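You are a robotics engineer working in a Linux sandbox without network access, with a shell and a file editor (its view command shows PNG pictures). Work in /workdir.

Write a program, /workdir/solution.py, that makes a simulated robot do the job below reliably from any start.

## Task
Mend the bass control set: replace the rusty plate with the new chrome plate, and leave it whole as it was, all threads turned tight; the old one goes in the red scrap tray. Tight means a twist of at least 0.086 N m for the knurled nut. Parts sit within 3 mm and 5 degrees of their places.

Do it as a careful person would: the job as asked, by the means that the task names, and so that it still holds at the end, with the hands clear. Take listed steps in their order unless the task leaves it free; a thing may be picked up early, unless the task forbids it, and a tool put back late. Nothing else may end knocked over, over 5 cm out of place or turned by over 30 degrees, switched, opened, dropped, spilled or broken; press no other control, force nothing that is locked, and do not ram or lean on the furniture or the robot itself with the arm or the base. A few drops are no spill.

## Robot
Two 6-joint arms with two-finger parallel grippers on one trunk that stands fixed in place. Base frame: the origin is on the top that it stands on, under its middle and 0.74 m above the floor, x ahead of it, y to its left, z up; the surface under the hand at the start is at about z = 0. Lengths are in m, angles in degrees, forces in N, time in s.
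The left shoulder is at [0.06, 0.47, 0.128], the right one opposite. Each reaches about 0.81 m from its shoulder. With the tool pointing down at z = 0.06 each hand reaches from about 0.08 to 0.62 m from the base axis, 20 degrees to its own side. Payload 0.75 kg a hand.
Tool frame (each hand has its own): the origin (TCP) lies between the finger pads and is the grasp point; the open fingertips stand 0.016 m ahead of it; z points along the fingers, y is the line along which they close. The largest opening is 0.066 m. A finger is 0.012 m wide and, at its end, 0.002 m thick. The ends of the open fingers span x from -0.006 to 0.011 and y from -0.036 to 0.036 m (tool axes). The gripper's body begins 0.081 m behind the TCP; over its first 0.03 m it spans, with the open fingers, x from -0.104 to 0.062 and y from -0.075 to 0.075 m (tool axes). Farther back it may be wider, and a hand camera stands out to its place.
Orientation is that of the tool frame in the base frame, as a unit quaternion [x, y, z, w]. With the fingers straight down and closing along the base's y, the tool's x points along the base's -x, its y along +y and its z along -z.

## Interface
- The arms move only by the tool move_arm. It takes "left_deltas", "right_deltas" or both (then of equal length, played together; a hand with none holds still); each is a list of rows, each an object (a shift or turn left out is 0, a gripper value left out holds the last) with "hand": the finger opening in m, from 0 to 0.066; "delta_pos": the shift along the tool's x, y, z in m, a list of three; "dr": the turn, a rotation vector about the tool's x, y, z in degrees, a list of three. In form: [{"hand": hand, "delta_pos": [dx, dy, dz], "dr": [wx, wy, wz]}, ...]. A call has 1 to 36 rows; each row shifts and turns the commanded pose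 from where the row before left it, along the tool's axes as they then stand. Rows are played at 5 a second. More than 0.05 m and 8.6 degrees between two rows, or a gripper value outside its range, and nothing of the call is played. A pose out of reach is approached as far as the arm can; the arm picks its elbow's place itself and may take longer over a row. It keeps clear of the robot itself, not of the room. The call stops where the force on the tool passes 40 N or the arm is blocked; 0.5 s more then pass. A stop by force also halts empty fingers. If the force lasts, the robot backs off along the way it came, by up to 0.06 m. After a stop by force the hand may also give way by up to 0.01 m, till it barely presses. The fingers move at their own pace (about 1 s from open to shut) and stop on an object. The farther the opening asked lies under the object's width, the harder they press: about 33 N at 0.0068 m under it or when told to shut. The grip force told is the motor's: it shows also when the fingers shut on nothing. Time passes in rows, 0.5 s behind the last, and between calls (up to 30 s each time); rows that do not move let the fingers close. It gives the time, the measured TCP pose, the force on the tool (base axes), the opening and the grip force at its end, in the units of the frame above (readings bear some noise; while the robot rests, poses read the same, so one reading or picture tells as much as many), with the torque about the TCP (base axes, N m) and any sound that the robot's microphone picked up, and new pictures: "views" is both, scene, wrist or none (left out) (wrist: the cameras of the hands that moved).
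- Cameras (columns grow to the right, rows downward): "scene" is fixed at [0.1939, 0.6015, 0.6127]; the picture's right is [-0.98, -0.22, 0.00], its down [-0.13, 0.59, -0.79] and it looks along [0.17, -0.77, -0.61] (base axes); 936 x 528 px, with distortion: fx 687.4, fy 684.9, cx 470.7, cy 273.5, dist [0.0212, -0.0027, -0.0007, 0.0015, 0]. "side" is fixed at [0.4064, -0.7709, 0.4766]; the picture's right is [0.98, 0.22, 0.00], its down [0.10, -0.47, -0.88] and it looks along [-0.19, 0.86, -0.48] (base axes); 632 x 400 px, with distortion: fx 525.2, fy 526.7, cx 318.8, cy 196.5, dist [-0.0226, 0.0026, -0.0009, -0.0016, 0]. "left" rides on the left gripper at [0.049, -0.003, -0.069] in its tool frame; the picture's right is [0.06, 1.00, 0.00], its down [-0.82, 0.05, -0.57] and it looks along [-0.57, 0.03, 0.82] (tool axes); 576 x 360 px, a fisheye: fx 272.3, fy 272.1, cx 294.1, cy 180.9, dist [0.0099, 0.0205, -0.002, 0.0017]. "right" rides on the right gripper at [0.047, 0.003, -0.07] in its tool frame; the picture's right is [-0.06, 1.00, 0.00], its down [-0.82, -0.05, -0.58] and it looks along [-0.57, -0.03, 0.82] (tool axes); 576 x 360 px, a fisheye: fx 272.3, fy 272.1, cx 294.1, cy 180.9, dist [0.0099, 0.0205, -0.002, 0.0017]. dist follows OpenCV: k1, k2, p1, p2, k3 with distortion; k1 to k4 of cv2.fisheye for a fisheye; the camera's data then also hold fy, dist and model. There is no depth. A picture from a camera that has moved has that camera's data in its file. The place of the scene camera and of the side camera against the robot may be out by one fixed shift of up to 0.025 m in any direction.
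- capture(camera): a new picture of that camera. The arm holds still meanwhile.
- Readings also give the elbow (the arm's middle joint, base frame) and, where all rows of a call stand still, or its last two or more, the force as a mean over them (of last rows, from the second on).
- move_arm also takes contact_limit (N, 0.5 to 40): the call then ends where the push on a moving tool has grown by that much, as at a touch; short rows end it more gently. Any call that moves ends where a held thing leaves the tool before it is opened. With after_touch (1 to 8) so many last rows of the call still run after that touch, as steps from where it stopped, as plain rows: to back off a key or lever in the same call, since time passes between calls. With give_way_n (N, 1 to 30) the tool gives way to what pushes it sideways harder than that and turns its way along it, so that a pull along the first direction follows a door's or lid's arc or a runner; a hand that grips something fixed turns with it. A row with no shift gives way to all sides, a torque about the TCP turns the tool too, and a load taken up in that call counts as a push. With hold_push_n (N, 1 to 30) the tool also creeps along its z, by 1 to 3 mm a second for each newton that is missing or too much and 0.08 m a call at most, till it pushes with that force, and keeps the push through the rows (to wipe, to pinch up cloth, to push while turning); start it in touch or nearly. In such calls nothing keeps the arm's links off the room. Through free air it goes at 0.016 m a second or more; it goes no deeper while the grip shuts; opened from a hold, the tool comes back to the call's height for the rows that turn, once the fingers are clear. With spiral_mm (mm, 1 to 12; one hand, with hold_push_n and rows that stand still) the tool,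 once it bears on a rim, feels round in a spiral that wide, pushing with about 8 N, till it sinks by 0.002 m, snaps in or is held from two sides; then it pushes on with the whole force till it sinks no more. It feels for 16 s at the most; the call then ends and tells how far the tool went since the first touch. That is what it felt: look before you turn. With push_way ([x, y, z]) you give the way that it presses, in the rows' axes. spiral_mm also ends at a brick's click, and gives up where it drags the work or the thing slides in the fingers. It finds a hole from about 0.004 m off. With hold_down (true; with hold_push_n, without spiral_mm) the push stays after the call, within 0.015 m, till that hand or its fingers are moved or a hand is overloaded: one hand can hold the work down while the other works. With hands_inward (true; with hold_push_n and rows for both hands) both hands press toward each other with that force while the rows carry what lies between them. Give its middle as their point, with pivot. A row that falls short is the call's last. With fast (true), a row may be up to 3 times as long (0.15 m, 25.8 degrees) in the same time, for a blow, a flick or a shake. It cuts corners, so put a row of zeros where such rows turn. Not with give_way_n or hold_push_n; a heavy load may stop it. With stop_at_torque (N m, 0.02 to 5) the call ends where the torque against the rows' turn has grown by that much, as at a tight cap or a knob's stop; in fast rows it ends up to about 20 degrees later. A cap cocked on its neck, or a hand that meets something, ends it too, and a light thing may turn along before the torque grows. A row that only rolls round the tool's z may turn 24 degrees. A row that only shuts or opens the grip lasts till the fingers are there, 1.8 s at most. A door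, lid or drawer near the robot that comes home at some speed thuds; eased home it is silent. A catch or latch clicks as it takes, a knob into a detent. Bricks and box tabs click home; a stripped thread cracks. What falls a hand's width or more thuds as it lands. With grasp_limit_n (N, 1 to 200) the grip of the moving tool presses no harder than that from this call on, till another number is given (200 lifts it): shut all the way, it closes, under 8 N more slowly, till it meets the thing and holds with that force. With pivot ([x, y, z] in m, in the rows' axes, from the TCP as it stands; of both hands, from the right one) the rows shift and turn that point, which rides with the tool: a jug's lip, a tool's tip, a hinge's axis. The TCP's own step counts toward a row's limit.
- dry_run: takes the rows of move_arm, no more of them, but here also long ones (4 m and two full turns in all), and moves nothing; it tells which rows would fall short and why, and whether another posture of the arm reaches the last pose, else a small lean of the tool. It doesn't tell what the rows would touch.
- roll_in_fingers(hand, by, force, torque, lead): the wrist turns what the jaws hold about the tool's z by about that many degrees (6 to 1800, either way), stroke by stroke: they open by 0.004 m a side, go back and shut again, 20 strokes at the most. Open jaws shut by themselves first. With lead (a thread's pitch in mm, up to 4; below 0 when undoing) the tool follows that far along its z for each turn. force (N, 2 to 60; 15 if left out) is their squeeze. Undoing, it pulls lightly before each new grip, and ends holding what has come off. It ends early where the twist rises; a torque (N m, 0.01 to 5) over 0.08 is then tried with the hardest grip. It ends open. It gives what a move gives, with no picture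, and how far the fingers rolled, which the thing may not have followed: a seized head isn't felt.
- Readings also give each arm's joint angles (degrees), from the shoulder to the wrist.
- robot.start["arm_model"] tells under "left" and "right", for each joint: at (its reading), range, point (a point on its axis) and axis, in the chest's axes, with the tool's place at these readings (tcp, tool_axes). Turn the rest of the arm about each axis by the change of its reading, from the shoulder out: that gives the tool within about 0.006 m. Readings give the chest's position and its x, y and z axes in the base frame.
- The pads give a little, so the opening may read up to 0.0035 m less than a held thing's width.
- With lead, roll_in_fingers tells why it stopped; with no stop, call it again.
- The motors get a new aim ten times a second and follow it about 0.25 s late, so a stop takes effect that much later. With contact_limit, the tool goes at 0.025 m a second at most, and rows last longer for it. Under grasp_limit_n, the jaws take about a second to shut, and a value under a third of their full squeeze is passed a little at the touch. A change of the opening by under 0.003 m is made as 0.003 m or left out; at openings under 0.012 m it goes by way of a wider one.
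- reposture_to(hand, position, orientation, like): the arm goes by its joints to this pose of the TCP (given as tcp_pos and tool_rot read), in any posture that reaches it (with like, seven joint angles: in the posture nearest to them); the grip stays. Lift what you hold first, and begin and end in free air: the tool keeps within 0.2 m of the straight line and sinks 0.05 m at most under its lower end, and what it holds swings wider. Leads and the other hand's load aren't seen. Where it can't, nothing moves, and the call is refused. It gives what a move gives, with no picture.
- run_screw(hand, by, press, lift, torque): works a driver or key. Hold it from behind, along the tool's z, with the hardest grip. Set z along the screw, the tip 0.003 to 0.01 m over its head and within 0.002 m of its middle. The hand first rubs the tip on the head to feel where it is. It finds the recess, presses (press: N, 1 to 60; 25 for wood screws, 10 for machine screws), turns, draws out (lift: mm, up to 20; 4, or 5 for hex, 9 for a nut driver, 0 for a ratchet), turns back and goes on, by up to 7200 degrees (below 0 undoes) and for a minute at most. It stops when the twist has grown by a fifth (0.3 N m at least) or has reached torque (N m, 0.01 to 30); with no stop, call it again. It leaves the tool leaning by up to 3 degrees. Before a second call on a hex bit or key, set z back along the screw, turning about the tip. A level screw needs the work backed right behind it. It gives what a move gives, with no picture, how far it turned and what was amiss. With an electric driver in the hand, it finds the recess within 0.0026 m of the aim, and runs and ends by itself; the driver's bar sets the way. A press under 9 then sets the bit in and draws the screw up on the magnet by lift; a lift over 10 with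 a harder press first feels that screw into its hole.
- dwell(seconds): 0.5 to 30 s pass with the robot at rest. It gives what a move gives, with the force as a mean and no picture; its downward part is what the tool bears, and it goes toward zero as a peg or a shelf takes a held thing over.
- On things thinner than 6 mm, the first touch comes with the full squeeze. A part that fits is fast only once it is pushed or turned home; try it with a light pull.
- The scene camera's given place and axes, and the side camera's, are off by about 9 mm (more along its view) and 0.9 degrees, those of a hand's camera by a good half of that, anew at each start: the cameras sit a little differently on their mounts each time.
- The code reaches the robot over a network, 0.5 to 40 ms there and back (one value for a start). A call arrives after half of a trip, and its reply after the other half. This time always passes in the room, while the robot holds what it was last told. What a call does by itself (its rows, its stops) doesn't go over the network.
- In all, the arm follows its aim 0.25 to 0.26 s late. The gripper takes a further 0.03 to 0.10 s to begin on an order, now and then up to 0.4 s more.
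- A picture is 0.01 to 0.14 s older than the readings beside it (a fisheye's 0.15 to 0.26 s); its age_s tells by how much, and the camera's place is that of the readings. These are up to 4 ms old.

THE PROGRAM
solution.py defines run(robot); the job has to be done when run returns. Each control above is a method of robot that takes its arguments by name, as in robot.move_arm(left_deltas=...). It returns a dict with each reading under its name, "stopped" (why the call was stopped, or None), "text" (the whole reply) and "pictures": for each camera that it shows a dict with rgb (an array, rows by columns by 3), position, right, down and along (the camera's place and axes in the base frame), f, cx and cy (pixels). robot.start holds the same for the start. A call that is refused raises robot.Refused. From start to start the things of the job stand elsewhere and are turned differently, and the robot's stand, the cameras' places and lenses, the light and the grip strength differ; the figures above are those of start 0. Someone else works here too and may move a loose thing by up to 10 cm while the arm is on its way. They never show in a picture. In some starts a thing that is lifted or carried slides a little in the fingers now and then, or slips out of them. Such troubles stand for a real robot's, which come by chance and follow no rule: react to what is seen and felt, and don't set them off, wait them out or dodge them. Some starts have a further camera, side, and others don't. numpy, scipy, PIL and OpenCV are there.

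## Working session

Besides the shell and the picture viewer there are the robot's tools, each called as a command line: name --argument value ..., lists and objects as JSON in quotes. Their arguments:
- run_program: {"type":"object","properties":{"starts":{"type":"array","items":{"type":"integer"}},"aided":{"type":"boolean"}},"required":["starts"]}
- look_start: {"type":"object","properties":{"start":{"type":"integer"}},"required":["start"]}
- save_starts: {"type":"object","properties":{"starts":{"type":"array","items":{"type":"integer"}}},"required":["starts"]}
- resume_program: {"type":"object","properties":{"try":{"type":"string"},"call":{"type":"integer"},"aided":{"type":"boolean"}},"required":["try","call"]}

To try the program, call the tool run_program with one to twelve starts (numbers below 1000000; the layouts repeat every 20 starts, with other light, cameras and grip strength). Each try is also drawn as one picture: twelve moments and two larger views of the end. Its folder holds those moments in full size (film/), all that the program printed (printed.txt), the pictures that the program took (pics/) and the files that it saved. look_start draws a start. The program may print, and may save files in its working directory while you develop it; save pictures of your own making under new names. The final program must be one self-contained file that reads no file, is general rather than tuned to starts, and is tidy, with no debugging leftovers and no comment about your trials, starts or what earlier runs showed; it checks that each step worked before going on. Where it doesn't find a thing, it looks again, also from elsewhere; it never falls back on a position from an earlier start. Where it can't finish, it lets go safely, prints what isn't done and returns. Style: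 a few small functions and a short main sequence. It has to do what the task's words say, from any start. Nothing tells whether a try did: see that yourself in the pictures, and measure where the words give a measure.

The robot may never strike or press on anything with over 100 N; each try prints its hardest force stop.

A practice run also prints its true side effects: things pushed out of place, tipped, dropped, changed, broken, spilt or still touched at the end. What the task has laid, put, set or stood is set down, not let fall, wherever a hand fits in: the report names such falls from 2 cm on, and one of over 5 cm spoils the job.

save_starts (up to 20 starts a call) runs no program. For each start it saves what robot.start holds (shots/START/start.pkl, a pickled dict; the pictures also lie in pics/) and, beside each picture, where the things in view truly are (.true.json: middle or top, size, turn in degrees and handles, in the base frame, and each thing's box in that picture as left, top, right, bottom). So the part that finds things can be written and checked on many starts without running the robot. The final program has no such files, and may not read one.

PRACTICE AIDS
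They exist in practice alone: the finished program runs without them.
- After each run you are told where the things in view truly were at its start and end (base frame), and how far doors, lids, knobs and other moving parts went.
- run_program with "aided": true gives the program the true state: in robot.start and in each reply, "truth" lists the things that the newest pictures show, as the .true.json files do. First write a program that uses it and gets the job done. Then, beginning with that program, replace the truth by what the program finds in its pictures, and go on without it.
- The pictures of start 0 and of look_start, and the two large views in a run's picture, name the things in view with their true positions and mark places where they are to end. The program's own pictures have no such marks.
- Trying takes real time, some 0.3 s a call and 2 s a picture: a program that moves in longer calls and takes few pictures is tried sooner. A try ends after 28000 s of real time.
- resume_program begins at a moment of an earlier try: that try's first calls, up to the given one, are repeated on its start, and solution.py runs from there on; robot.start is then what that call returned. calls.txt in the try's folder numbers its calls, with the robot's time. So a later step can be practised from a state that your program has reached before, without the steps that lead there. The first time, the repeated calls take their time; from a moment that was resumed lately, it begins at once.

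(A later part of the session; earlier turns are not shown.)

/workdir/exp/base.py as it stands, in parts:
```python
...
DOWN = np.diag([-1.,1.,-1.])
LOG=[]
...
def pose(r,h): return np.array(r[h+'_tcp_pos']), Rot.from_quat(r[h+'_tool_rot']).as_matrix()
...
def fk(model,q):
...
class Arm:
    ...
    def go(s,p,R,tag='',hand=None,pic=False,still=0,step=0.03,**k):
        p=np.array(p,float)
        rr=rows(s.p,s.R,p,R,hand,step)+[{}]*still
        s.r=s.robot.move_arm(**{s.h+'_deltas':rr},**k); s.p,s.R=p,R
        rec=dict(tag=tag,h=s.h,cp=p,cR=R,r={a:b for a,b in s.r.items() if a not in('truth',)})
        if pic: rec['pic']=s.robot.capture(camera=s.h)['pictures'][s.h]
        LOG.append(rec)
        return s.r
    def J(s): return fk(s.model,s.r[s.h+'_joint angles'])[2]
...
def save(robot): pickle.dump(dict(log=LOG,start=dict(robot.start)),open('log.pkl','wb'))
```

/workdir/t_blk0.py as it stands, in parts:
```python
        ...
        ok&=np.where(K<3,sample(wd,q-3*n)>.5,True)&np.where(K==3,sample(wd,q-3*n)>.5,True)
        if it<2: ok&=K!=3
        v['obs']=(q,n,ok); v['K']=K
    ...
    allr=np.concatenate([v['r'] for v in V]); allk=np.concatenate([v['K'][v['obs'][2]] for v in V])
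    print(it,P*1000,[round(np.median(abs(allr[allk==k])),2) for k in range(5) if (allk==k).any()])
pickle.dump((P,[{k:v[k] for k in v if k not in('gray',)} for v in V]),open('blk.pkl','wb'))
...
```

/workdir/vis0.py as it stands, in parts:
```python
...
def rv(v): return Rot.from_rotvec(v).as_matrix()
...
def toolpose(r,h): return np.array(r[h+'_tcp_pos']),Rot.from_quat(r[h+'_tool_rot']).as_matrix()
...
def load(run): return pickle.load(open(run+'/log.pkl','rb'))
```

View /workdir/pics/m.png

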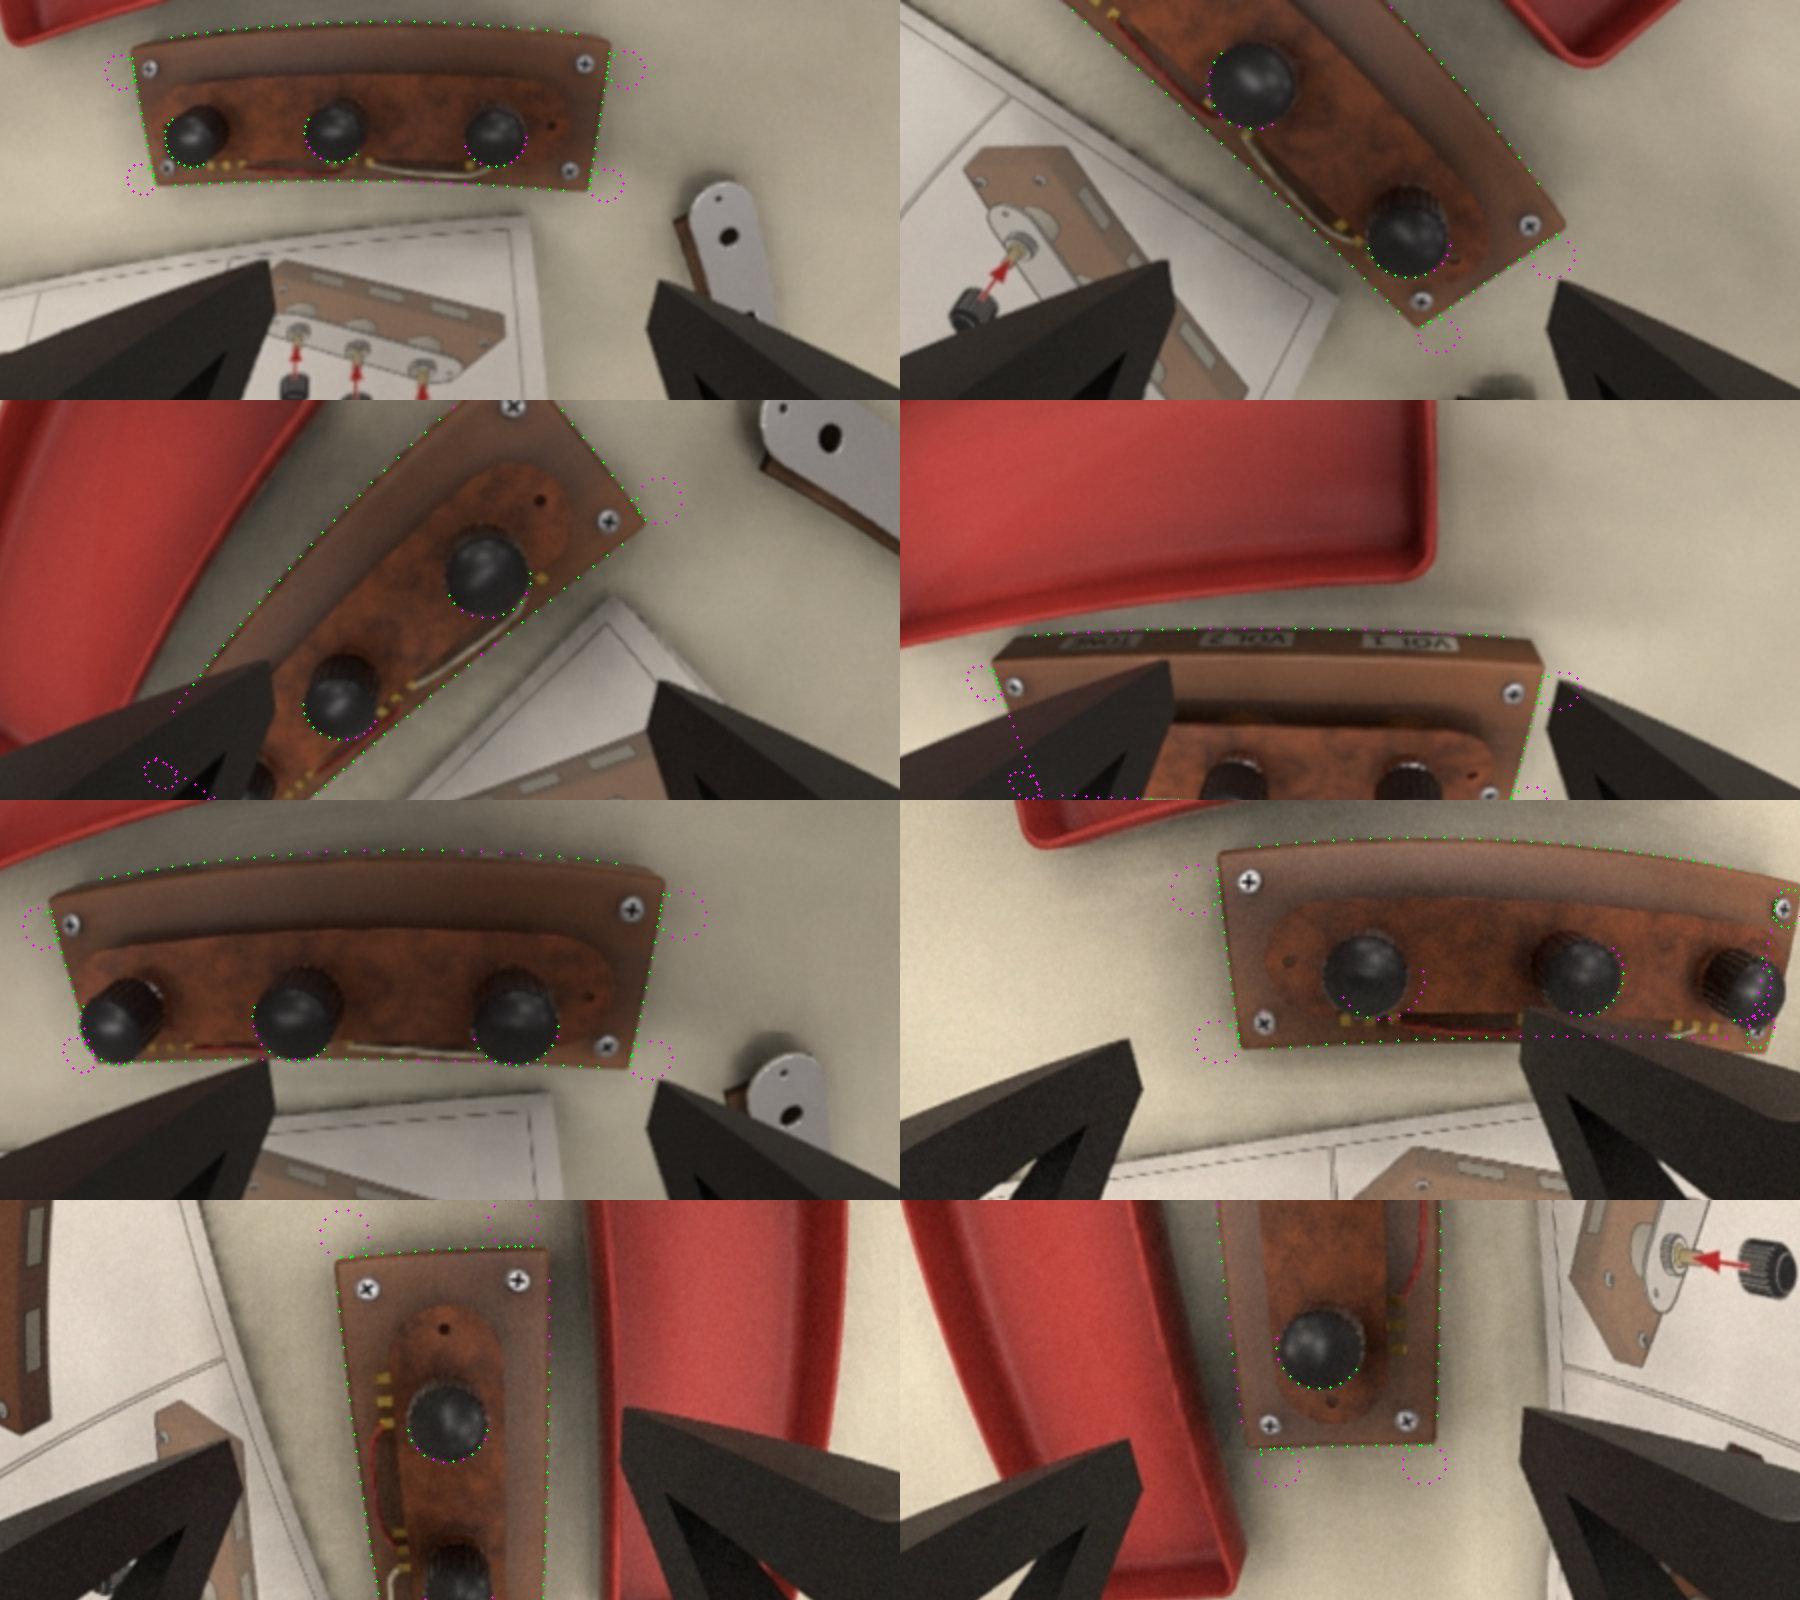

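```bash
cd /workdir; sed -i 's/^P0=.*/P0=np.array([-0.032,0.032,0.095,0.019,-0.022,0.022,0.085,0.020,0.0035,0.058,0.0])/; s/if it<2: ok&=K!=3/if it<1: ok\&=K!=3/; s/\[round(np.median(abs(allr\[allk==k\])),2)/[round(float(np.median(abs(allr[allk==k]))),2)/' t_blk0.py; python3 t_blk0.py | tail -3
cat > t_err.py <<'E'
from vis0 import *
P,V=pickle.load(open('blk.pkl','rb'))
for v in V[:18]+V[36:54]+V[108:126]:
    c,C=v['mount']; Ct=rv(v['x'][3:])@v['C']; R=Ct@C.T; p=v['c']+v['x'][:3]-R@c+v['ctr']; p0,R0=toolpose(v['l']['r'],v['h'])
    print(v['run'][8:],v['h'][0],p0,'dp',((p-p0)*1000).round(1),'dr',np.degrees(v['x'][3:]).round(1),'tool',(R0.T@np.degrees(v['x'][3:])).round(1),int(v['obs'][2].sum()),round(np.median(abs(v['r'])),2))
E
python3 t_err.py
```

```text
5 [-32.1632  31.9734  95.5337  17.541  -22.3631  22.0832  85.6152  20.8066   3.4484  57.7065  -0.    ] [0.21, 0.15, 0.17, 0.31, 0.4]
6 [-32.0456  32.0386  95.4617  17.7063 -22.2352  22.1649  85.5785  20.9631   3.4657  57.7341  -0.    ] [0.19, 0.14, 0.15, 0.28, 0.33]
7 [-31.9918  32.0925  95.4678  17.7483 -22.1737  22.2154  85.5885  21.0165   3.4742  57.7681  -0.    ] [0.19, 0.13, 0.15, 0.27, 0.32]
_start0 l [0.368  0.0121 0.171 ] dp [ 0.5 -3.6  2.2] dr [ 0.4 -0.5  0.2] tool [-0.4 -0.5 -0.2] 153 0.13
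_start0 l [0.3681 0.0115 0.0999] dp [ 0.7 -2.8  1.8] dr [ 0.7 -0.6 -0.1] tool [-0.7 -0.6  0.1] 125 0.27
_start0 l [0.3672 0.0125 0.1116] dp [ 1.4 -2.6  1. ] dr [ 0.5 -0.7 -0.1] tool [ 0.2 -0.9  0.1] 90 0.13
_start0 l [0.3682 0.0115 0.1103] dp [ 5.9 -3.4 -0.1] dr [1.1 1.7 0.2] tool [-1.7 -1.1 -0.2] 73 0.35
_start0 l [0.3665 0.0129 0.1109] dp [ 0.4 -1.7  1.5] dr [ 0.5 -0.8 -0.1] tool [-0.9 -0.3  0.1] 112 0.2
_start0 l [0.3679 0.012  0.1115] dp [ 0.2 -1.4  1.5] dr [ 0.5 -1.2 -0.1] tool [-1.2  0.5  0.1] 135 0.15
_start0 l [0.3095 0.0124 0.1013] dp [ 0.2 -2.   1.8] dr [ 0.3 -0.7 -0.3] tool [-0.4 -0.7  0.3] 95 0.19
_start0 l [0.3378 0.0119 0.1009] dp [ 0.1 -3.6  3.6] dr [ 0.1 -0.1 -0.7] tool [ 0.3 -0.1  0.7] 118 0.28
_start0 l [0.3651 0.0131 0.1105] dp [-6.8 -0.3  0.2] dr [-0.5 -4.9 -0.6] tool [ 0.5 -4.9  0.5] 126 0.52
_start0 r [ 0.3675 -0.0949  0.1698] dp [0.1 7.3 0.2] dr [-0.6 -2.5  0.7] tool [ 0.6 -2.5 -0.7] 149 0.23
_start0 r [ 0.3685 -0.0922  0.114 ] dp [-5.6  5.9 -1.1] dr [ 0.  -5.2  1.3] tool [-0.1 -5.2 -1.3] 136 0.38
_start0 r [ 0.3669 -0.094   0.1173] dp [-0.9  6.5  0.4] dr [-0.6 -2.5  1. ] tool [ 2.2 -1.4 -1. ] 109 0.21
_start0 r [ 0.3669 -0.0937  0.1176] dp [-0.7  5.6 -0.5] dr [-0.3 -2.8  1.1] tool [ 2.8  0.3 -1.1] 131 0.15
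_start0 r [ 0.367  -0.0919  0.1192] dp [-0.9  6.9 -0.3] dr [-0.2 -2.7  1.2] tool [-1.8 -2.1 -1.2] 98 0.15
_start0 r [ 0.3666 -0.0917  0.1192] dp [-1.4  5.8 -0.9] dr [ 0.1 -3.5  1.1] tool [-3.5  0.1 -1.1] 74 0.1
_start0 r [ 0.309  -0.0926  0.1049] dp [-6.   3.7  2. ] dr [ 1.4 -3.7  3.6] tool [-1.4 -3.7 -3.5] 82 0.68
_start0 r [ 0.3384 -0.0922  0.1054] dp [-2.5 11.6  3.7] dr [ 0.3 -0.9  2.3] tool [-1.2 -0.9 -1.9] 124 0.38
_start0 r [ 0.3651 -0.0932  0.1115] dp [-3.2  6.6 -0.6] dr [-0.2 -3.9  1.2] tool [ 0.2 -3.9 -1.2] 136 0.24
_start14 l [0.2652 0.0651 0.1707] dp [-1.2 -4.5  1.5] dr [-0.2  0.1 -1. ] tool [0.2 0.1 1. ] 154 0.15
_start14 l [0.2671 0.0614 0.1147] dp [-1.4 -4.6  1.2] dr [-0.3  0.3 -1.1] tool [0.3 0.3 1.1] 138 0.26
_start14 l [0.2665 0.064  0.1194] dp [-1.5 -4.5 -0.1] dr [-0.6 -0.1 -1.2] tool [0.5 0.4 1.2] 88 0.13
_start14 l [0.2669 0.0633 0.12  ] dp [-1.  -4.1  0.1] dr [-0.8 -0.3 -1. ] tool [0.3 0.8 1. ] 70 0.1
_start14 l [0.2669 0.063  0.1201] dp [-0.9 -4.2  0.7] dr [-0.2  0.3 -1. ] tool [0.4 0.1 1. ] 114 0.17
_start14 l [0.267  0.0623 0.1201] dp [-1.9 -3.2  0.3] dr [-0.3 -0.3 -1.1] tool [-0.3 -0.3  1.1] 126 0.16
_start14 l [0.2093 0.0612 0.1068] dp [-3.2 -4.9  0.9] dr [-0.5 -0.1 -1. ] tool [ 0.5 -0.1  1. ] 85 0.13
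_start14 l [0.2363 0.0607 0.1079] dp [-3.3 -5.2  0.9] dr [-0.1  0.1 -1.1] tool [0.5 0.1 1. ] 119 0.19
_start14 l [0.2616 0.0639 0.1105] dp [-1.2 -4.8  0.7] dr [-0.2  0.4 -1.1] tool [0.1 0.4 1.1] 121 0.32
_start14 r [ 0.266  -0.0431  0.1693] dp [ 0.9 -1.5 -0.7] dr [-0.4  1.9 -1.3] tool [0.4 1.9 1.3] 143 0.19
_start14 r [ 0.2675 -0.0391  0.115 ] dp [-8.3 -2.2 -0.7] dr [-0.2 -2.6 -1.7] tool [ 0.2 -2.6  1.6] 123 0.44
_start14 r [ 0.2657 -0.0442  0.1144] dp [ 1.  -3.  -0.5] dr [-0.5  2.1 -1.6] tool [-1.2  1.8  1.6] 102 0.13
_start14 r [ 0.2658 -0.0439  0.1152] dp [ 0.  -4.3 -1.1] dr [-0.1  1.3 -1.4] tool [-1.3  0.1  1.3] 127 0.19
_start14 r [ 0.2669 -0.0418  0.116 ] dp [ 0.2 -2.8 -1.1] dr [-0.1  1.5 -1.4] tool [1.1 1.  1.4] 85 0.19
_start14 r [ 0.2668 -0.0414  0.116 ] dp [ 0.1 -4.1 -1.4] dr [ 0.5  1.1 -1.4] tool [1.1 0.5 1.4] 72 0.14
_start14 r [ 0.2091 -0.0407  0.1051] dp [-0.2 -3.2 -1.3] dr [-0.4  1.7 -1.6] tool [0.4 1.7 1.6] 92 0.13
_start14 r [ 0.2324 -0.0405  0.1048] dp [ 0.4 -4.  -2.7] dr [-0.4  2.7 -1.9] tool [1.  2.7 1.6] 107 0.31
_start14 r [ 0.2596 -0.0431  0.1088] dp [ 0.5 -2.2 -0.4] dr [-0.4  1.9 -1.6] tool [0.3 1.9 1.7] 121 0.2
_start5 l [0.2665 0.0174 0.1716] dp [-3.7  1.2  3.8] dr [-2.7  5.   2.4] tool [ 2.7  5.  -2.4] 159 0.12
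_start5 l [0.2672 0.0139 0.1156] dp [-16.6   1.5   2.8] dr [-3.1 -1.5  3.1] tool [ 3.1 -1.5 -3.2] 121 0.34
_start5 l [0.2663 0.0157 0.1204] dp [-3.2  0.8  3. ] dr [-2.6  5.   3.3] tool [-1.7  5.4 -3.2] 92 0.13
_start5 l [0.2669 0.0145 0.1211] dp [-3.6  2.1  2.8] dr [-3.2  4.5  3.1] tool [-4.5  3.2 -3.2] 71 0.1
_start5 l [0.2662 0.0149 0.1213] dp [-25.  -13.8  12.9] dr [ 3.9 -4.7  3.7] tool [-6.  -0.6 -3.7] 88 0.62
_start5 l [0.2663 0.0151 0.1215] dp [-4.6  1.8  4. ] dr [-2.3  4.3  3.2] tool [ 4.3 -2.3 -3.1] 144 0.26
_start5 l [0.2073 0.0119 0.1054] dp [-4.5  1.6  4. ] dr [-2.3  5.3  3.6] tool [ 2.3  5.3 -3.6] 86 0.18
_start5 l [0.2265 0.0123 0.106 ] dp [-5.2  4.6 -1.4] dr [-2.   5.4  3.8] tool [ 0.8  5.4 -4.1] 103 0.16
_start5 l [0.2545 0.0156 0.1085] dp [-3.2  0.2  5.8] dr [-2.6  4.9  3.4] tool [ 3.1  4.9 -3. ] 116 0.2
_start5 r [ 0.2665 -0.094   0.1715] dp [-1.   5.8  1.1] dr [ 0.8  0.3 -2.3] tool [-0.8  0.3  2.3] 150 0.18
_start5 r [ 0.268  -0.0912  0.1138] dp [-9.3  4.1 -0.2] dr [ 1.6 -3.7 -2.1] tool [-1.5 -3.7  2.1] 129 0.43
_start5 r [ 0.2666 -0.0942  0.1164] dp [-1.7  4.8  1. ] dr [ 0.9  0.3 -2.3] tool [-0.9 -0.4  2.3] 114 0.17
_start5 r [ 0.2674 -0.0931  0.1164] dp [-2.6  4.   0.1] dr [ 1.2 -0.5 -2.2] tool [ 0.5 -1.2  2.2] 129 0.13
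_start5 r [ 0.2676 -0.0932  0.1173] dp [-1.7  5.3  0.7] dr [ 1.4 -0.2 -2.3] tool [-1.1  0.9  2.3] 89 0.15
_start5 r [ 0.2667 -0.0929  0.1176] dp [-2.8  4.2 -0.2] dr [ 1.5 -1.  -2.1] tool [-1.   1.5  2.1] 75 0.1
_start5 r [ 0.2111 -0.0928  0.1052] dp [-3.1  5.6  0.8] dr [ 1.1  0.1 -2.4] tool [-1.1  0.1  2.4] 96 0.13
_start5 r [ 0.2398 -0.0928  0.1064] dp [-3.7  5.9  0.5] dr [ 1.9  1.5 -1.7] tool [-1.   1.5  2.4] 118 0.27
_start5 r [ 0.2656 -0.0943  0.1113] dp [-2.7  4.8  0.2] dr [ 1.3 -0.3 -2.4] tool [-1.2 -0.3  2.4] 126 0.18
```

```bash
cd /workdir; cat > exp/e3.py <<'E'
def run(robot):
    A={h:Arm(robot,h) for h in ('left','right')}
    A['right'].go([0.25,-0.3,0.22],DOWN)
    a=A['left']
    a.go([0.32,0.06,0.13],DOWN,still=3)
    for j,st in enumerate((0.1,0.1,0.1,0.3,0.3,0.4)):
        for sg in [1]*10+[-1]*20+[1]*20+[-1]*10:
            dq=np.zeros(6);dq[j]=sg*st
            a.dq(dq,tag=('sweep',j,sg*st))
    save(robot)
E
cat exp/base.py exp/e3.py > solution.py
```

```text
(no output)
```

run_program --starts '[0,5]'

```text
start 0: the program ran to its end; ended at 265 s after 362 calls; force stops 0; side effects: none; picture: runs/004_start0/film.png
truly, at the start (base frame, m): chrome plate middle [0.268, 0.137, 0.019], turned -23.0 degrees; knurled nut middle [0.366, 0.012, 0.039], turned -90.0 degrees; dome knob middle [0.366, 0.012, 0.053], turned -90.0 degrees; knurled nut middle [0.366, -0.04, 0.039], turned -90.0 degrees; dome knob middle [0.366, -0.04, 0.053], turned -90.0 degrees; knurled nut middle [0.366, -0.092, 0.039], turned -90.0 degrees; dome knob middle [0.366, -0.092, 0.053], turned -90.0 degrees; rusty plate middle [0.366, -0.04, 0.035], turned -90.0 degrees; red scrap tray top [0.318, -0.256, 0.004], turned -88.0 degrees;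 scrap tray middle [0.318, -0.256, 0.014], turned -88.0 degrees; plate rest middle [0.268, 0.137, 0.009], turned -113.0 degrees; leaflet middle [0.608, 0.037, 0.133], turned -94.0 degrees; ferrite bar middle [0.296, -0.48, 0.018], turned -90.0 degrees; keeper bar middle [0.351, -0.48, 0.018], turned -90.0 degrees; ribbed board middle [0.351, -0.48, 0.007], turned -90.0 degrees; keeper bar middle [0.406, -0.48, 0.018], turned -90.0 degrees
truly, at the end (base frame, m): chrome plate middle [0.268, 0.137, 0.019], turned -23.0 degrees; knurled nut middle [0.366, 0.012, 0.039], turned -90.0 degrees; dome knob middle [0.366, 0.012, 0.053], turned -90.0 degrees; knurled nut middle [0.366, -0.04, 0.039], turned -90.0 degrees; dome knob middle [0.366, -0.04, 0.053], turned -90.0 degrees; knurled nut middle [0.366, -0.092, 0.039], turned -90.0 degrees; dome knob middle [0.366, -0.092, 0.053], turned -90.0 degrees; rusty plate middle [0.366, -0.04, 0.035], turned -90.0 degrees; red scrap tray top [0.318, -0.256, 0.004], turned -88.0 degrees; plate rest middle [0.268, 0.137, 0.009], turned -113.0 degrees; scrap tray middle [0.318, -0.256, 0.014], turned -88.0 degrees; ferrite bar middle [0.296, -0.48, 0.018], turned -90.0 degrees; leaflet middle [0.608, 0.037, 0.133], turned -94.0 degrees; keeper bar middle [0.351, -0.48, 0.018], turned -90.0 degrees; ribbed board middle [0.351, -0.48, 0.007], turned -90.0 degrees; keeper bar middle [0.406, -0.48, 0.018], turned -90.0 degrees

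start 5: the program ran to its end; ended at 271 s after 362 calls; force stops 0; side effects: none; picture: runs/004_start5/film.png
truly, at the start (base frame, m): chrome plate middle [0.319, 0.135, 0.019], turned -33.0 degrees; knurled nut middle [0.266, 0.012, 0.039], turned -90.0 degrees; dome knob middle [0.266, 0.012, 0.053], turned -90.0 degrees; knurled nut middle [0.266, -0.04, 0.039], turned -90.0 degrees; dome knob middle [0.266, -0.04, 0.053], turned -90.0 degrees; knurled nut middle [0.266, -0.092, 0.039], turned -90.0 degrees; dome knob middle [0.266, -0.092, 0.053], turned -90.0 degrees; rusty plate middle [0.266, -0.04, 0.035], turned -90.0 degrees; red scrap tray top [0.226, -0.277, 0.004], turned -87.0 degrees; leaflet middle [0.529, -0.047, 0.133], turned -86.0 degrees; plate rest middle [0.319, 0.135, 0.009], turned -123.0 degrees; scrap tray middle [0.226, -0.277, 0.014], turned -87.0 degrees; keeper bar middle [0.306, -0.48, 0.018], turned -90.0 degrees; keeper bar middle [0.251, -0.48, 0.018], turned -90.0 degrees; ribbed board middle [0.251, -0.48, 0.007], turned -90.0 degrees; ferrite bar middle [0.196, -0.48, 0.018], turned -90.0 degrees
truly, at the end (base frame, m): chrome plate middle [0.319, 0.135, 0.019], turned -33.0 degrees; knurled nut middle [0.266, 0.012, 0.039], turned -90.0 degrees; dome knob middle [0.266, 0.012, 0.053], turned -90.0 degrees; knurled nut middle [0.266, -0.04, 0.039], turned -90.0 degrees; dome knob middle [0.266, -0.04, 0.053], turned -90.0 degrees; knurled nut middle [0.266, -0.092, 0.039], turned -90.0 degrees; dome knob middle [0.266, -0.092, 0.053], turned -90.0 degrees; rusty plate middle [0.266, -0.04, 0.035], turned -90.0 degrees; red scrap tray top [0.226, -0.277, 0.004], turned -87.0 degrees;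 plate rest middle [0.319, 0.135, 0.009], turned -123.0 degrees; scrap tray middle [0.226, -0.277, 0.014], turned -87.0 degrees; leaflet middle [0.529, -0.047, 0.133], turned -86.0 degrees; keeper bar middle [0.251, -0.48, 0.018], turned -90.0 degrees; ferrite bar middle [0.196, -0.48, 0.018], turned -90.0 degrees; keeper bar middle [0.306, -0.48, 0.018], turned -90.0 degrees; ribbed board middle [0.251, -0.48, 0.007], turned -90.0 degrees
```

```bash
cd /workdir; python3 -c "import matplotlib" ; cat > plot.py <<'E'
import numpy as np, cv2
def plot(series,W=420,H=300,title=''):
    im=np.full((H,W,3),255,'uint8'); X=np.concatenate([s[0] for s in series]);Y=np.concatenate([s[1] for s in series])
    x0,x1,y0,y1=X.min(),X.max()+1e-9,Y.min(),Y.max()+1e-9
    cols=[(200,0,0),(0,0,200),(0,150,0),(0,150,150),(150,0,150),(0,0,0)]
    for s,c in zip(series,cols*5):
        p=np.c_[10+(np.array(s[0])-x0)/(x1-x0)*(W-20),H-10-(np.array(s[1])-y0)/(y1-y0)*(H-35)].astype(np.int32)
        cv2.polylines(im,[p],False,c,1,cv2.LINE_AA)
        for q in p: cv2.circle(im,tuple(q),2,c,-1)
    cv2.putText(im,'%s x[%.2f,%.2f] y[%.2f,%.2f]'%(title,x0,x1,y0,y1),(4,14),0,0.45,(0,0,0)); cv2.rectangle(im,(0,0),(W-1,H-1),(150,150,150))
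    return im
def grid(ims,cols,out='pics/m.png'):
    ims=list(ims)+[np.full_like(ims[0],255)]*(-len(ims)%cols); cv2.imwrite(out,np.vstack([np.hstack(ims[i:i+cols]) for i in range(0,len(ims),cols)]))
E
cat > t_fr.py <<'E'
from vis0 import *; from plot import *
exec(open('exp/base.py').read())
Ds=[load(r) for r in sorted(glob.glob('runs/004_*'))]
ims=[];ims2=[]
for j in range(6):
    S=[];S2=[]
    for D in Ds:
        L=[l for l in D['log'] if l['tag'] and l['tag'][1]==j]; m=D['start']['arm_model']['left']
        cmd=np.cumsum([l['tag'][2] for l in L]); Q=[];Tq=[]
        for l in L:
            q=np.array(l['r']['left_joint angles']); p,R,J=fk(m,q); pm,Rm=pose(l['r'],'left'); p=p+l['r']['chest position']
            Jv=J[:3]*np.pi/180; d=Jv.T@np.linalg.solve(Jv@Jv.T+np.eye(3)*(0.00005/0.03)**2,pm-p); Q.append(np.delete(q,2)+d)
            Tq.append(J.T@np.r_[l['r']['left_wrist_force'],l['r']['left_torque']])
        Q=np.array(Q); S.append((cmd,Q[:,j]-Q[0,j])); S2.append((cmd-(Q[:,j]-Q[0,j]),np.array(Tq)[:,j]))
        print(j,np.ptp(Q,axis=0).round(2))
    ims.append(plot(S,title='j%d'%j)); ims2.append(plot(S2,title='tau%d'%j))
print(fk(m,q)[2][:3]*np.pi/180*1000)
grid(ims+ims2,3)
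E
python3 t_fr.py
```

```text
0 [1.55 0.42 0.32 0.29 0.7  0.4 ]
0 [1.55 0.49 0.38 0.22 0.66 0.5 ]
1 [0.2  0.7  0.77 0.33 1.33 0.  ]
1 [0.25 0.68 0.29 0.21 0.92 0.1 ]
2 [0.08 0.24 2.02 0.3  0.92 0.  ]
2 [0.09 0.32 2.05 0.3  1.07 0.  ]
3 [0.07 0.12 0.26 5.6  0.69 0.2 ]
3 [0.09 0.14 0.81 5.9  0.86 0.1 ]
4 [0.07 0.09 0.57 0.4  5.86 0.1 ]
4 [0.06 0.12 0.61 0.4  5.32 0.  ]
5 [0.09 0.1  0.3  0.32 0.5  7.4 ]
5 [0.07 0.11 0.22 0.31 0.65 7.2 ]
[[-7.1448  0.0172 -2.2322 -2.9236 -1.8623 -0.0004]
 [-4.5188 -0.0273  3.5317 -1.8477  2.9463  0.0024]
 [-0.     -8.4539 -5.172  -0.0023  0.0182  0.    ]]Traceback (most recent call last):
  File "<string>", line 1, in <module>
    import matplotlib
ModuleNotFoundError: No module named 'matplotlib'
```

View /workdir/pics/m.png

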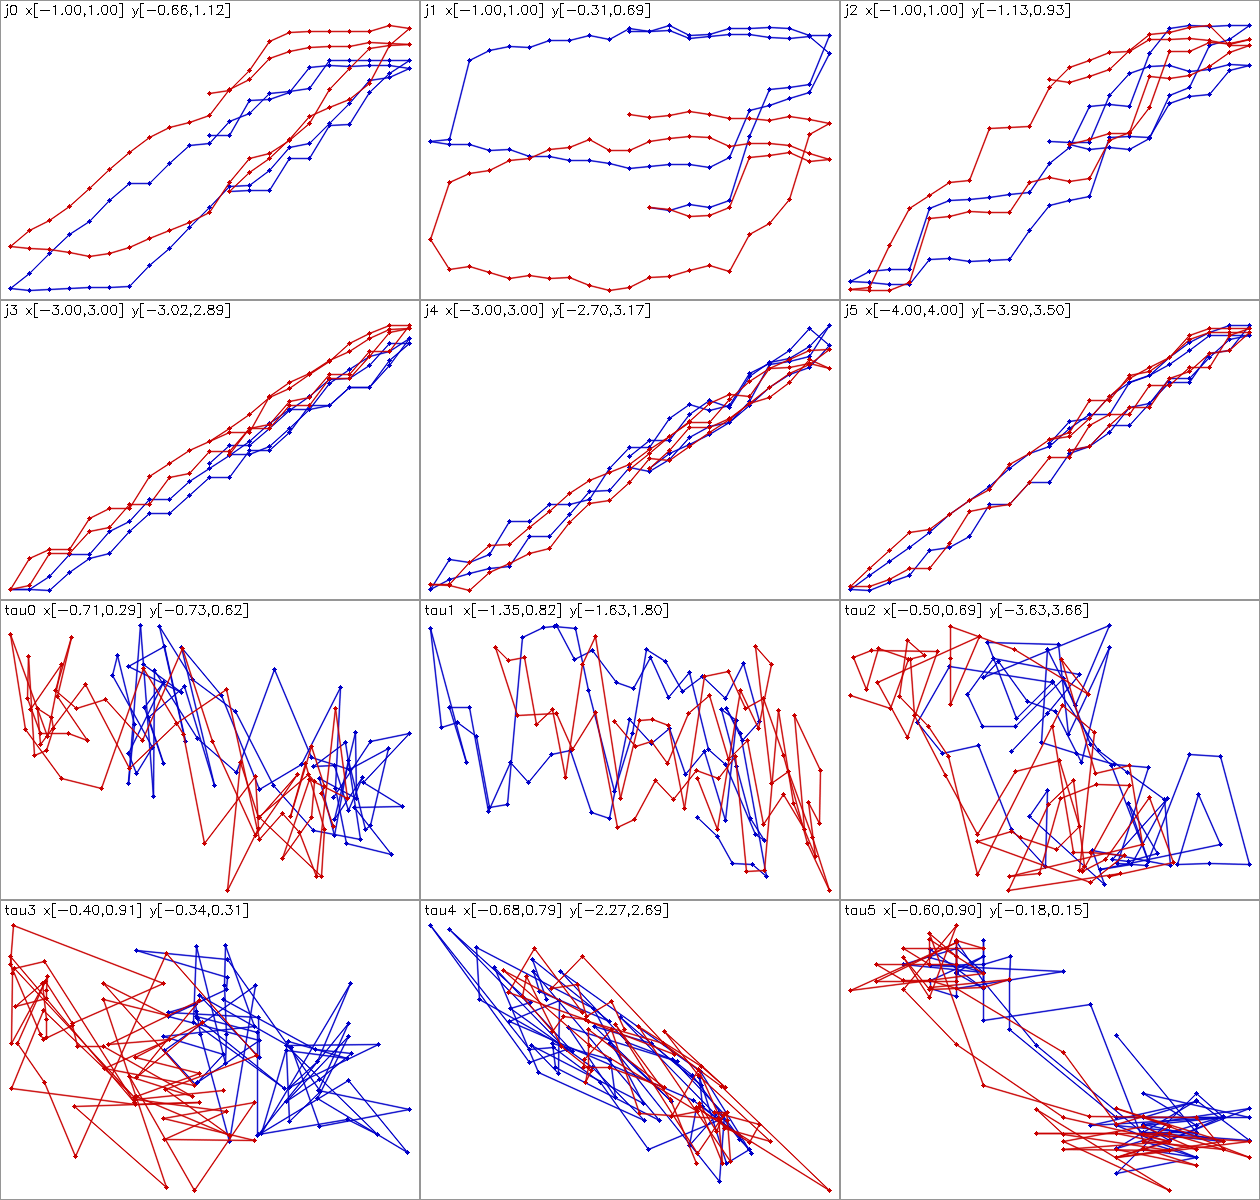

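```bash
cd /workdir; cat > t_fr2.py <<'E'
from vis0 import *; from plot import *
exec(open('exp/base.py').read())
D=load('runs/004_start0'); m=D['start']['arm_model']['left']
L=D['log'][2:]
E=[];W=[];EQ=[];TQ=[];Q=[]
for l in L:
    p,R=pose(l['r'],'left'); e=np.r_[(l['cp']-p)*1000,Rot.from_matrix(l['cR']@R.T).as_rotvec(degrees=True)]; E.append(e); w=np.r_[l['r']['left_wrist_force'],l['r']['left_torque']]; W.append(w)
    J=fk(m,l['r']['left_joint angles'])[2]; EQ.append(np.degrees(np.linalg.solve(J,np.r_[e[:3]/1000,np.radians(e[3:])]))); TQ.append(J.T@w); Q.append(np.delete(l['r']['left_joint angles'],2))
E,W,EQ,TQ,Q=map(np.array,(E,W,EQ,TQ,Q)); n=np.arange(len(E))
ims=[plot([(n,E[:,k]) for k in range(3)],1800,330,'cmd-meas mm xyz (blue,red,green)'),plot([(n,EQ[:,k]) for k in range(3)],1800,330,'eq 0,1,2'),plot([(n,EQ[:,k]) for k in range(3,6)],1800,330,'eq 3,4,5'),plot([(n,TQ[:,k]) for k in (1,2,4)],1800,330,'tau 1,2,4')]
grid(ims,1)
A=np.c_[EQ,np.ones(len(E))]; K=np.linalg.lstsq(A,TQ,rcond=None)[0]; print(K.T.round(2)); print((TQ-A@K).std(0),TQ.std(0))
for l in L[60:110:2]: print(l['tag'],l['r']['left_joint angles'],l['r']['left_tcp_pos'],l['cp'])
E
python3 t_fr2.py
```

```text
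[[-0.75  0.08  0.04 -0.34 -0.11  0.1  -0.07]
 [-0.25 -0.93 -2.92 -0.13 -2.71 -0.22  0.23]
 [-0.1   1.1  -5.43 -0.08 -6.69 -0.52  1.2 ]
 [-0.48  0.05  0.04 -0.13  0.02 -0.07 -0.02]
 [ 0.08  1.41 -2.95 -0.03 -4.14 -0.31  0.88]
 [-0.12 -0.   -0.03 -0.03 -0.01 -0.15 -0.01]]
[0.2573 0.3825 0.7701 0.1148 0.4684 0.0495] [0.2776 0.7668 1.7231 0.1269 1.1122 0.0583]
('sweep', 1, 0.1) [57.9, 26.8, 0.0, 70.4, 0.2, 82.7, 57.5] [0.3179, 0.0573, 0.1313] [0.3201 0.0598 0.1292]
('sweep', 1, 0.1) [57.8, 26.9, 0.0, 70.6, 0.2, 82.3, 57.5] [0.319, 0.0574, 0.1303] [0.3201 0.0598 0.1275]
('sweep', 1, 0.1) [57.8, 26.9, 0.0, 70.9, 0.2, 81.8, 57.5] [0.319, 0.0575, 0.1282] [0.3201 0.0598 0.1258]
('sweep', 1, 0.1) [57.8, 27.3, 0.0, 70.9, 0.3, 82.5, 57.5] [0.3176, 0.0592, 0.1248] [0.3201 0.0598 0.1241]
('sweep', 1, 0.1) [57.8, 27.3, 0.0, 70.9, 0.3, 82.4, 57.5] [0.3179, 0.0588, 0.1247] [0.3201 0.0598 0.1224]
('sweep', 1, -0.1) [57.8, 27.5, 0.0, 70.9, 0.3, 82.4, 57.5] [0.318, 0.0588, 0.1232] [0.3201 0.0598 0.1224]
('sweep', 1, -0.1) [57.8, 27.5, 0.0, 70.8, 0.3, 82.6, 57.5] [0.3178, 0.0592, 0.1233] [0.3201 0.0598 0.1241]
('sweep', 1, -0.1) [57.8, 27.5, 0.0, 70.6, 0.3, 82.9, 57.5] [0.3177, 0.0595, 0.1243] [0.3201 0.0598 0.1257]
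('sweep', 1, -0.1) [57.8, 27.5, 0.0, 70.6, 0.1, 82.3, 57.5] [0.3193, 0.0579, 0.1246] [0.3201 0.0598 0.1274]
('sweep', 1, -0.1) [57.8, 27.5, 0.0, 70.6, 0.1, 82.8, 57.5] [0.3186, 0.0593, 0.1246] [0.3201 0.0598 0.1291]
('sweep', 1, -0.1) [57.8, 27.5, 0.0, 70.4, 0.1, 83.0, 57.5] [0.3186, 0.059, 0.126] [0.3202 0.0598 0.1308]
('sweep', 1, -0.1) [57.8, 27.5, 0.0, 70.2, 0.1, 82.5, 57.5] [0.32, 0.0573, 0.1268] [0.3202 0.0598 0.1325]
('sweep', 1, -0.1) [57.8, 27.5, 0.0, 70.3, 0.1, 82.5, 57.5] [0.32, 0.0574, 0.1268] [0.3202 0.0598 0.1342]
('sweep', 1, -0.1) [57.8, 27.4, 0.0, 70.3, 0.1, 82.7, 57.5] [0.3197, 0.0579, 0.1268] [0.3202 0.0598 0.1359]
('sweep', 1, -0.1) [57.8, 27.1, 0.0, 70.3, 0.1, 82.7, 57.5] [0.3195, 0.058, 0.1296] [0.3202 0.0597 0.1376]
('sweep', 1, 0.1) [57.8, 27.1, 0.0, 70.3, 0.1, 82.7, 57.5] [0.3195, 0.058, 0.1298] [0.3202 0.0597 0.1376]
('sweep', 1, 0.1) [57.8, 27.1, 0.0, 70.3, 0.1, 82.5, 57.5] [0.3198, 0.0574, 0.13] [0.3202 0.0597 0.1359]
('sweep', 1, 0.1) [57.8, 27.0, 0.0, 70.3, 0.1, 82.6, 57.5] [0.3197, 0.0577, 0.1301] [0.3202 0.0597 0.1342]
('sweep', 1, 0.1) [57.8, 27.0, 0.0, 70.4, 0.1, 82.3, 57.5] [0.3199, 0.0575, 0.1295] [0.3202 0.0597 0.1325]
('sweep', 1, 0.1) [57.8, 27.0, 0.0, 70.9, 0.1, 82.3, 57.5] [0.3189, 0.059, 0.1272] [0.3202 0.0597 0.1308]
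('sweep', 1, 0.1) [57.8, 27.0, 0.0, 70.9, 0.0, 82.5, 57.5] [0.3187, 0.0596, 0.1274] [0.3202 0.0597 0.1291]
('sweep', 1, 0.1) [57.7, 27.0, 0.0, 70.9, 0.0, 82.4, 57.5] [0.319, 0.0592, 0.1274] [0.3202 0.0597 0.1274]
('sweep', 1, 0.1) [57.7, 27.0, 0.0, 70.8, 0.3, 82.4, 57.5] [0.3182, 0.0588, 0.1273] [0.3202 0.0597 0.1257]
('sweep', 1, 0.1) [57.7, 27.2, 0.0, 70.8, 0.3, 82.3, 57.5] [0.3188, 0.0585, 0.1258] [0.3202 0.0597 0.124 ]
('sweep', 1, 0.1) [57.7, 27.3, 0.0, 70.8, 0.3, 82.1, 57.5] [0.3192, 0.0577, 0.1256] [0.3202 0.0597 0.1223]
```

View /workdir/pics/m.png

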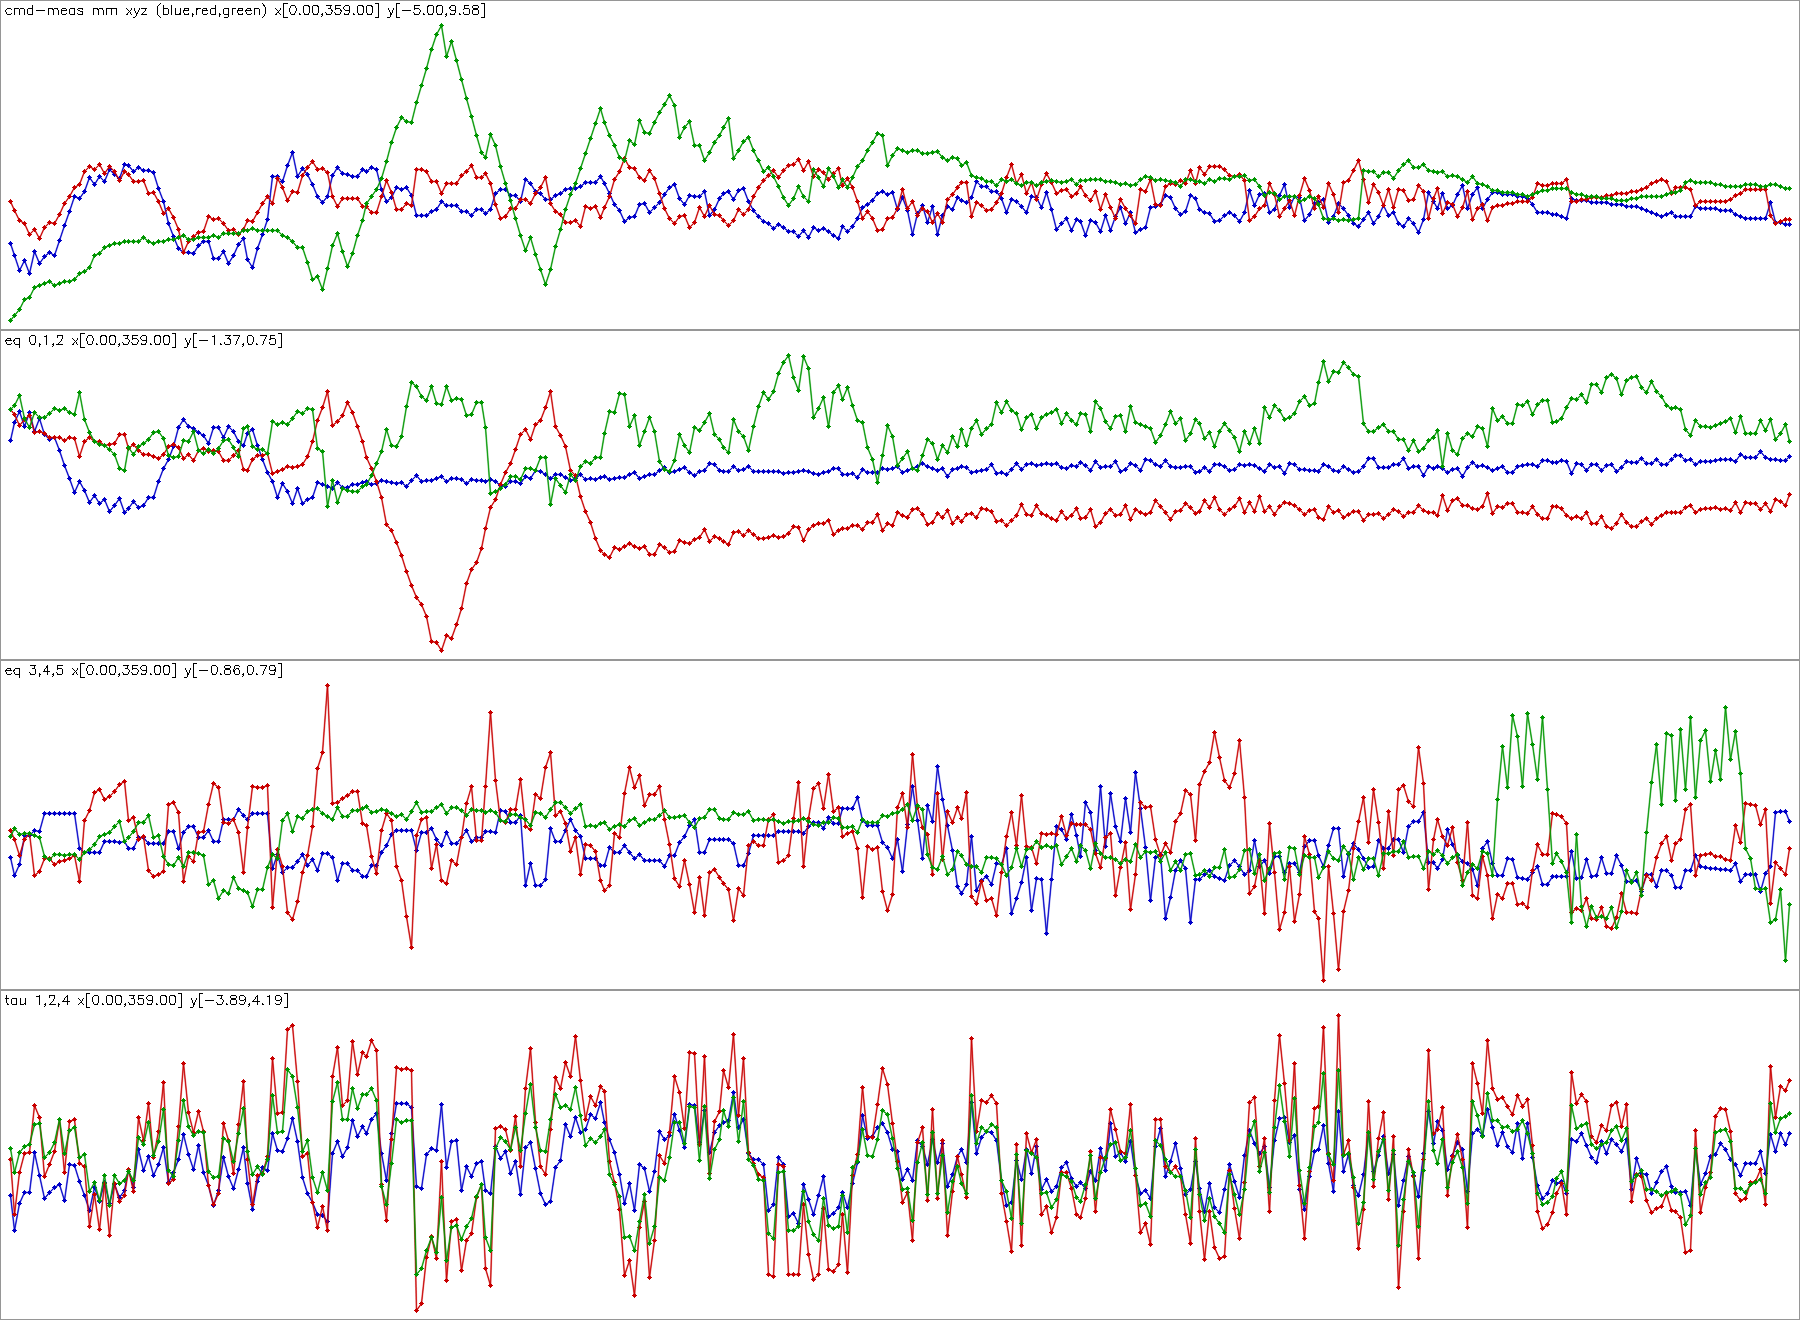

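```bash
cd /workdir; cat > exp/e4.py <<'E'
def run(robot):
    A={h:Arm(robot,h) for h in ('left','right')}
    A['right'].go([0.25,-0.3,0.22],DOWN)
    a=A['left']
    a.go([0.32,0.06,0.13],DOWN,still=3)
    for i in range(15): a.go(a.p,a.R,tag='still')
    for i in range(10):
        a.r=robot.dwell(seconds=0.5); LOG.append(dict(tag='dwell',h='left',cp=a.p,cR=a.R,r=a.r))
    u=np.array([0.26,-0.41,0]);u/=np.linalg.norm(u); t=np.array([-u[1],u[0],0])
    for d in (u,t,np.array([0,0,1.])):
        for sg in [1]*15+[-1]*30+[1]*15: a.go(a.p+sg*d*0.0004,a.R,tag='sw')
    for i in range(30): a.go(a.p+[0,0,-0.001],a.R,tag='down')
    for i in range(30): a.go(a.p+[0,0,0.001],a.R,tag='up')
    save(robot)
E
cat exp/base.py exp/e4.py > solution.py
cat > t_fr3.py <<'E'
from vis0 import *; from plot import *
import sys
exec(open('exp/base.py').read())
D=load(sys.argv[1]); L=D['log'][2:]
u=np.array([0.26,-0.41,0]);u/=np.linalg.norm(u); t=np.array([-u[1],u[0],0]); B=np.array([u,t,[0,0,1]])
P=np.array([B@l['r']['left_tcp_pos'] for l in L])*1000; C=np.array([B@l['cp'] for l in L])*1000; n=np.arange(len(P))
Q=np.array([l['r']['left_joint angles'] for l in L]); F=np.array([B@l['r']['left_wrist_force'] for l in L])
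ims=[plot([(n,P[:,k]-C[0,k]),(n,C[:,k]-C[0,k])],1800,260,'radial tang z'.split()[k]) for k in range(3)]
ims.append(plot([(n[:200],Q[:200,k]-Q[0,k]) for k in (1,3,5)],1800,260,'q1,q2,q4'))
ims.append(plot([(n,F[:,k]) for k in range(3)],1800,260,'F'))
grid(ims,1)
E
```

```text
(no output)
```

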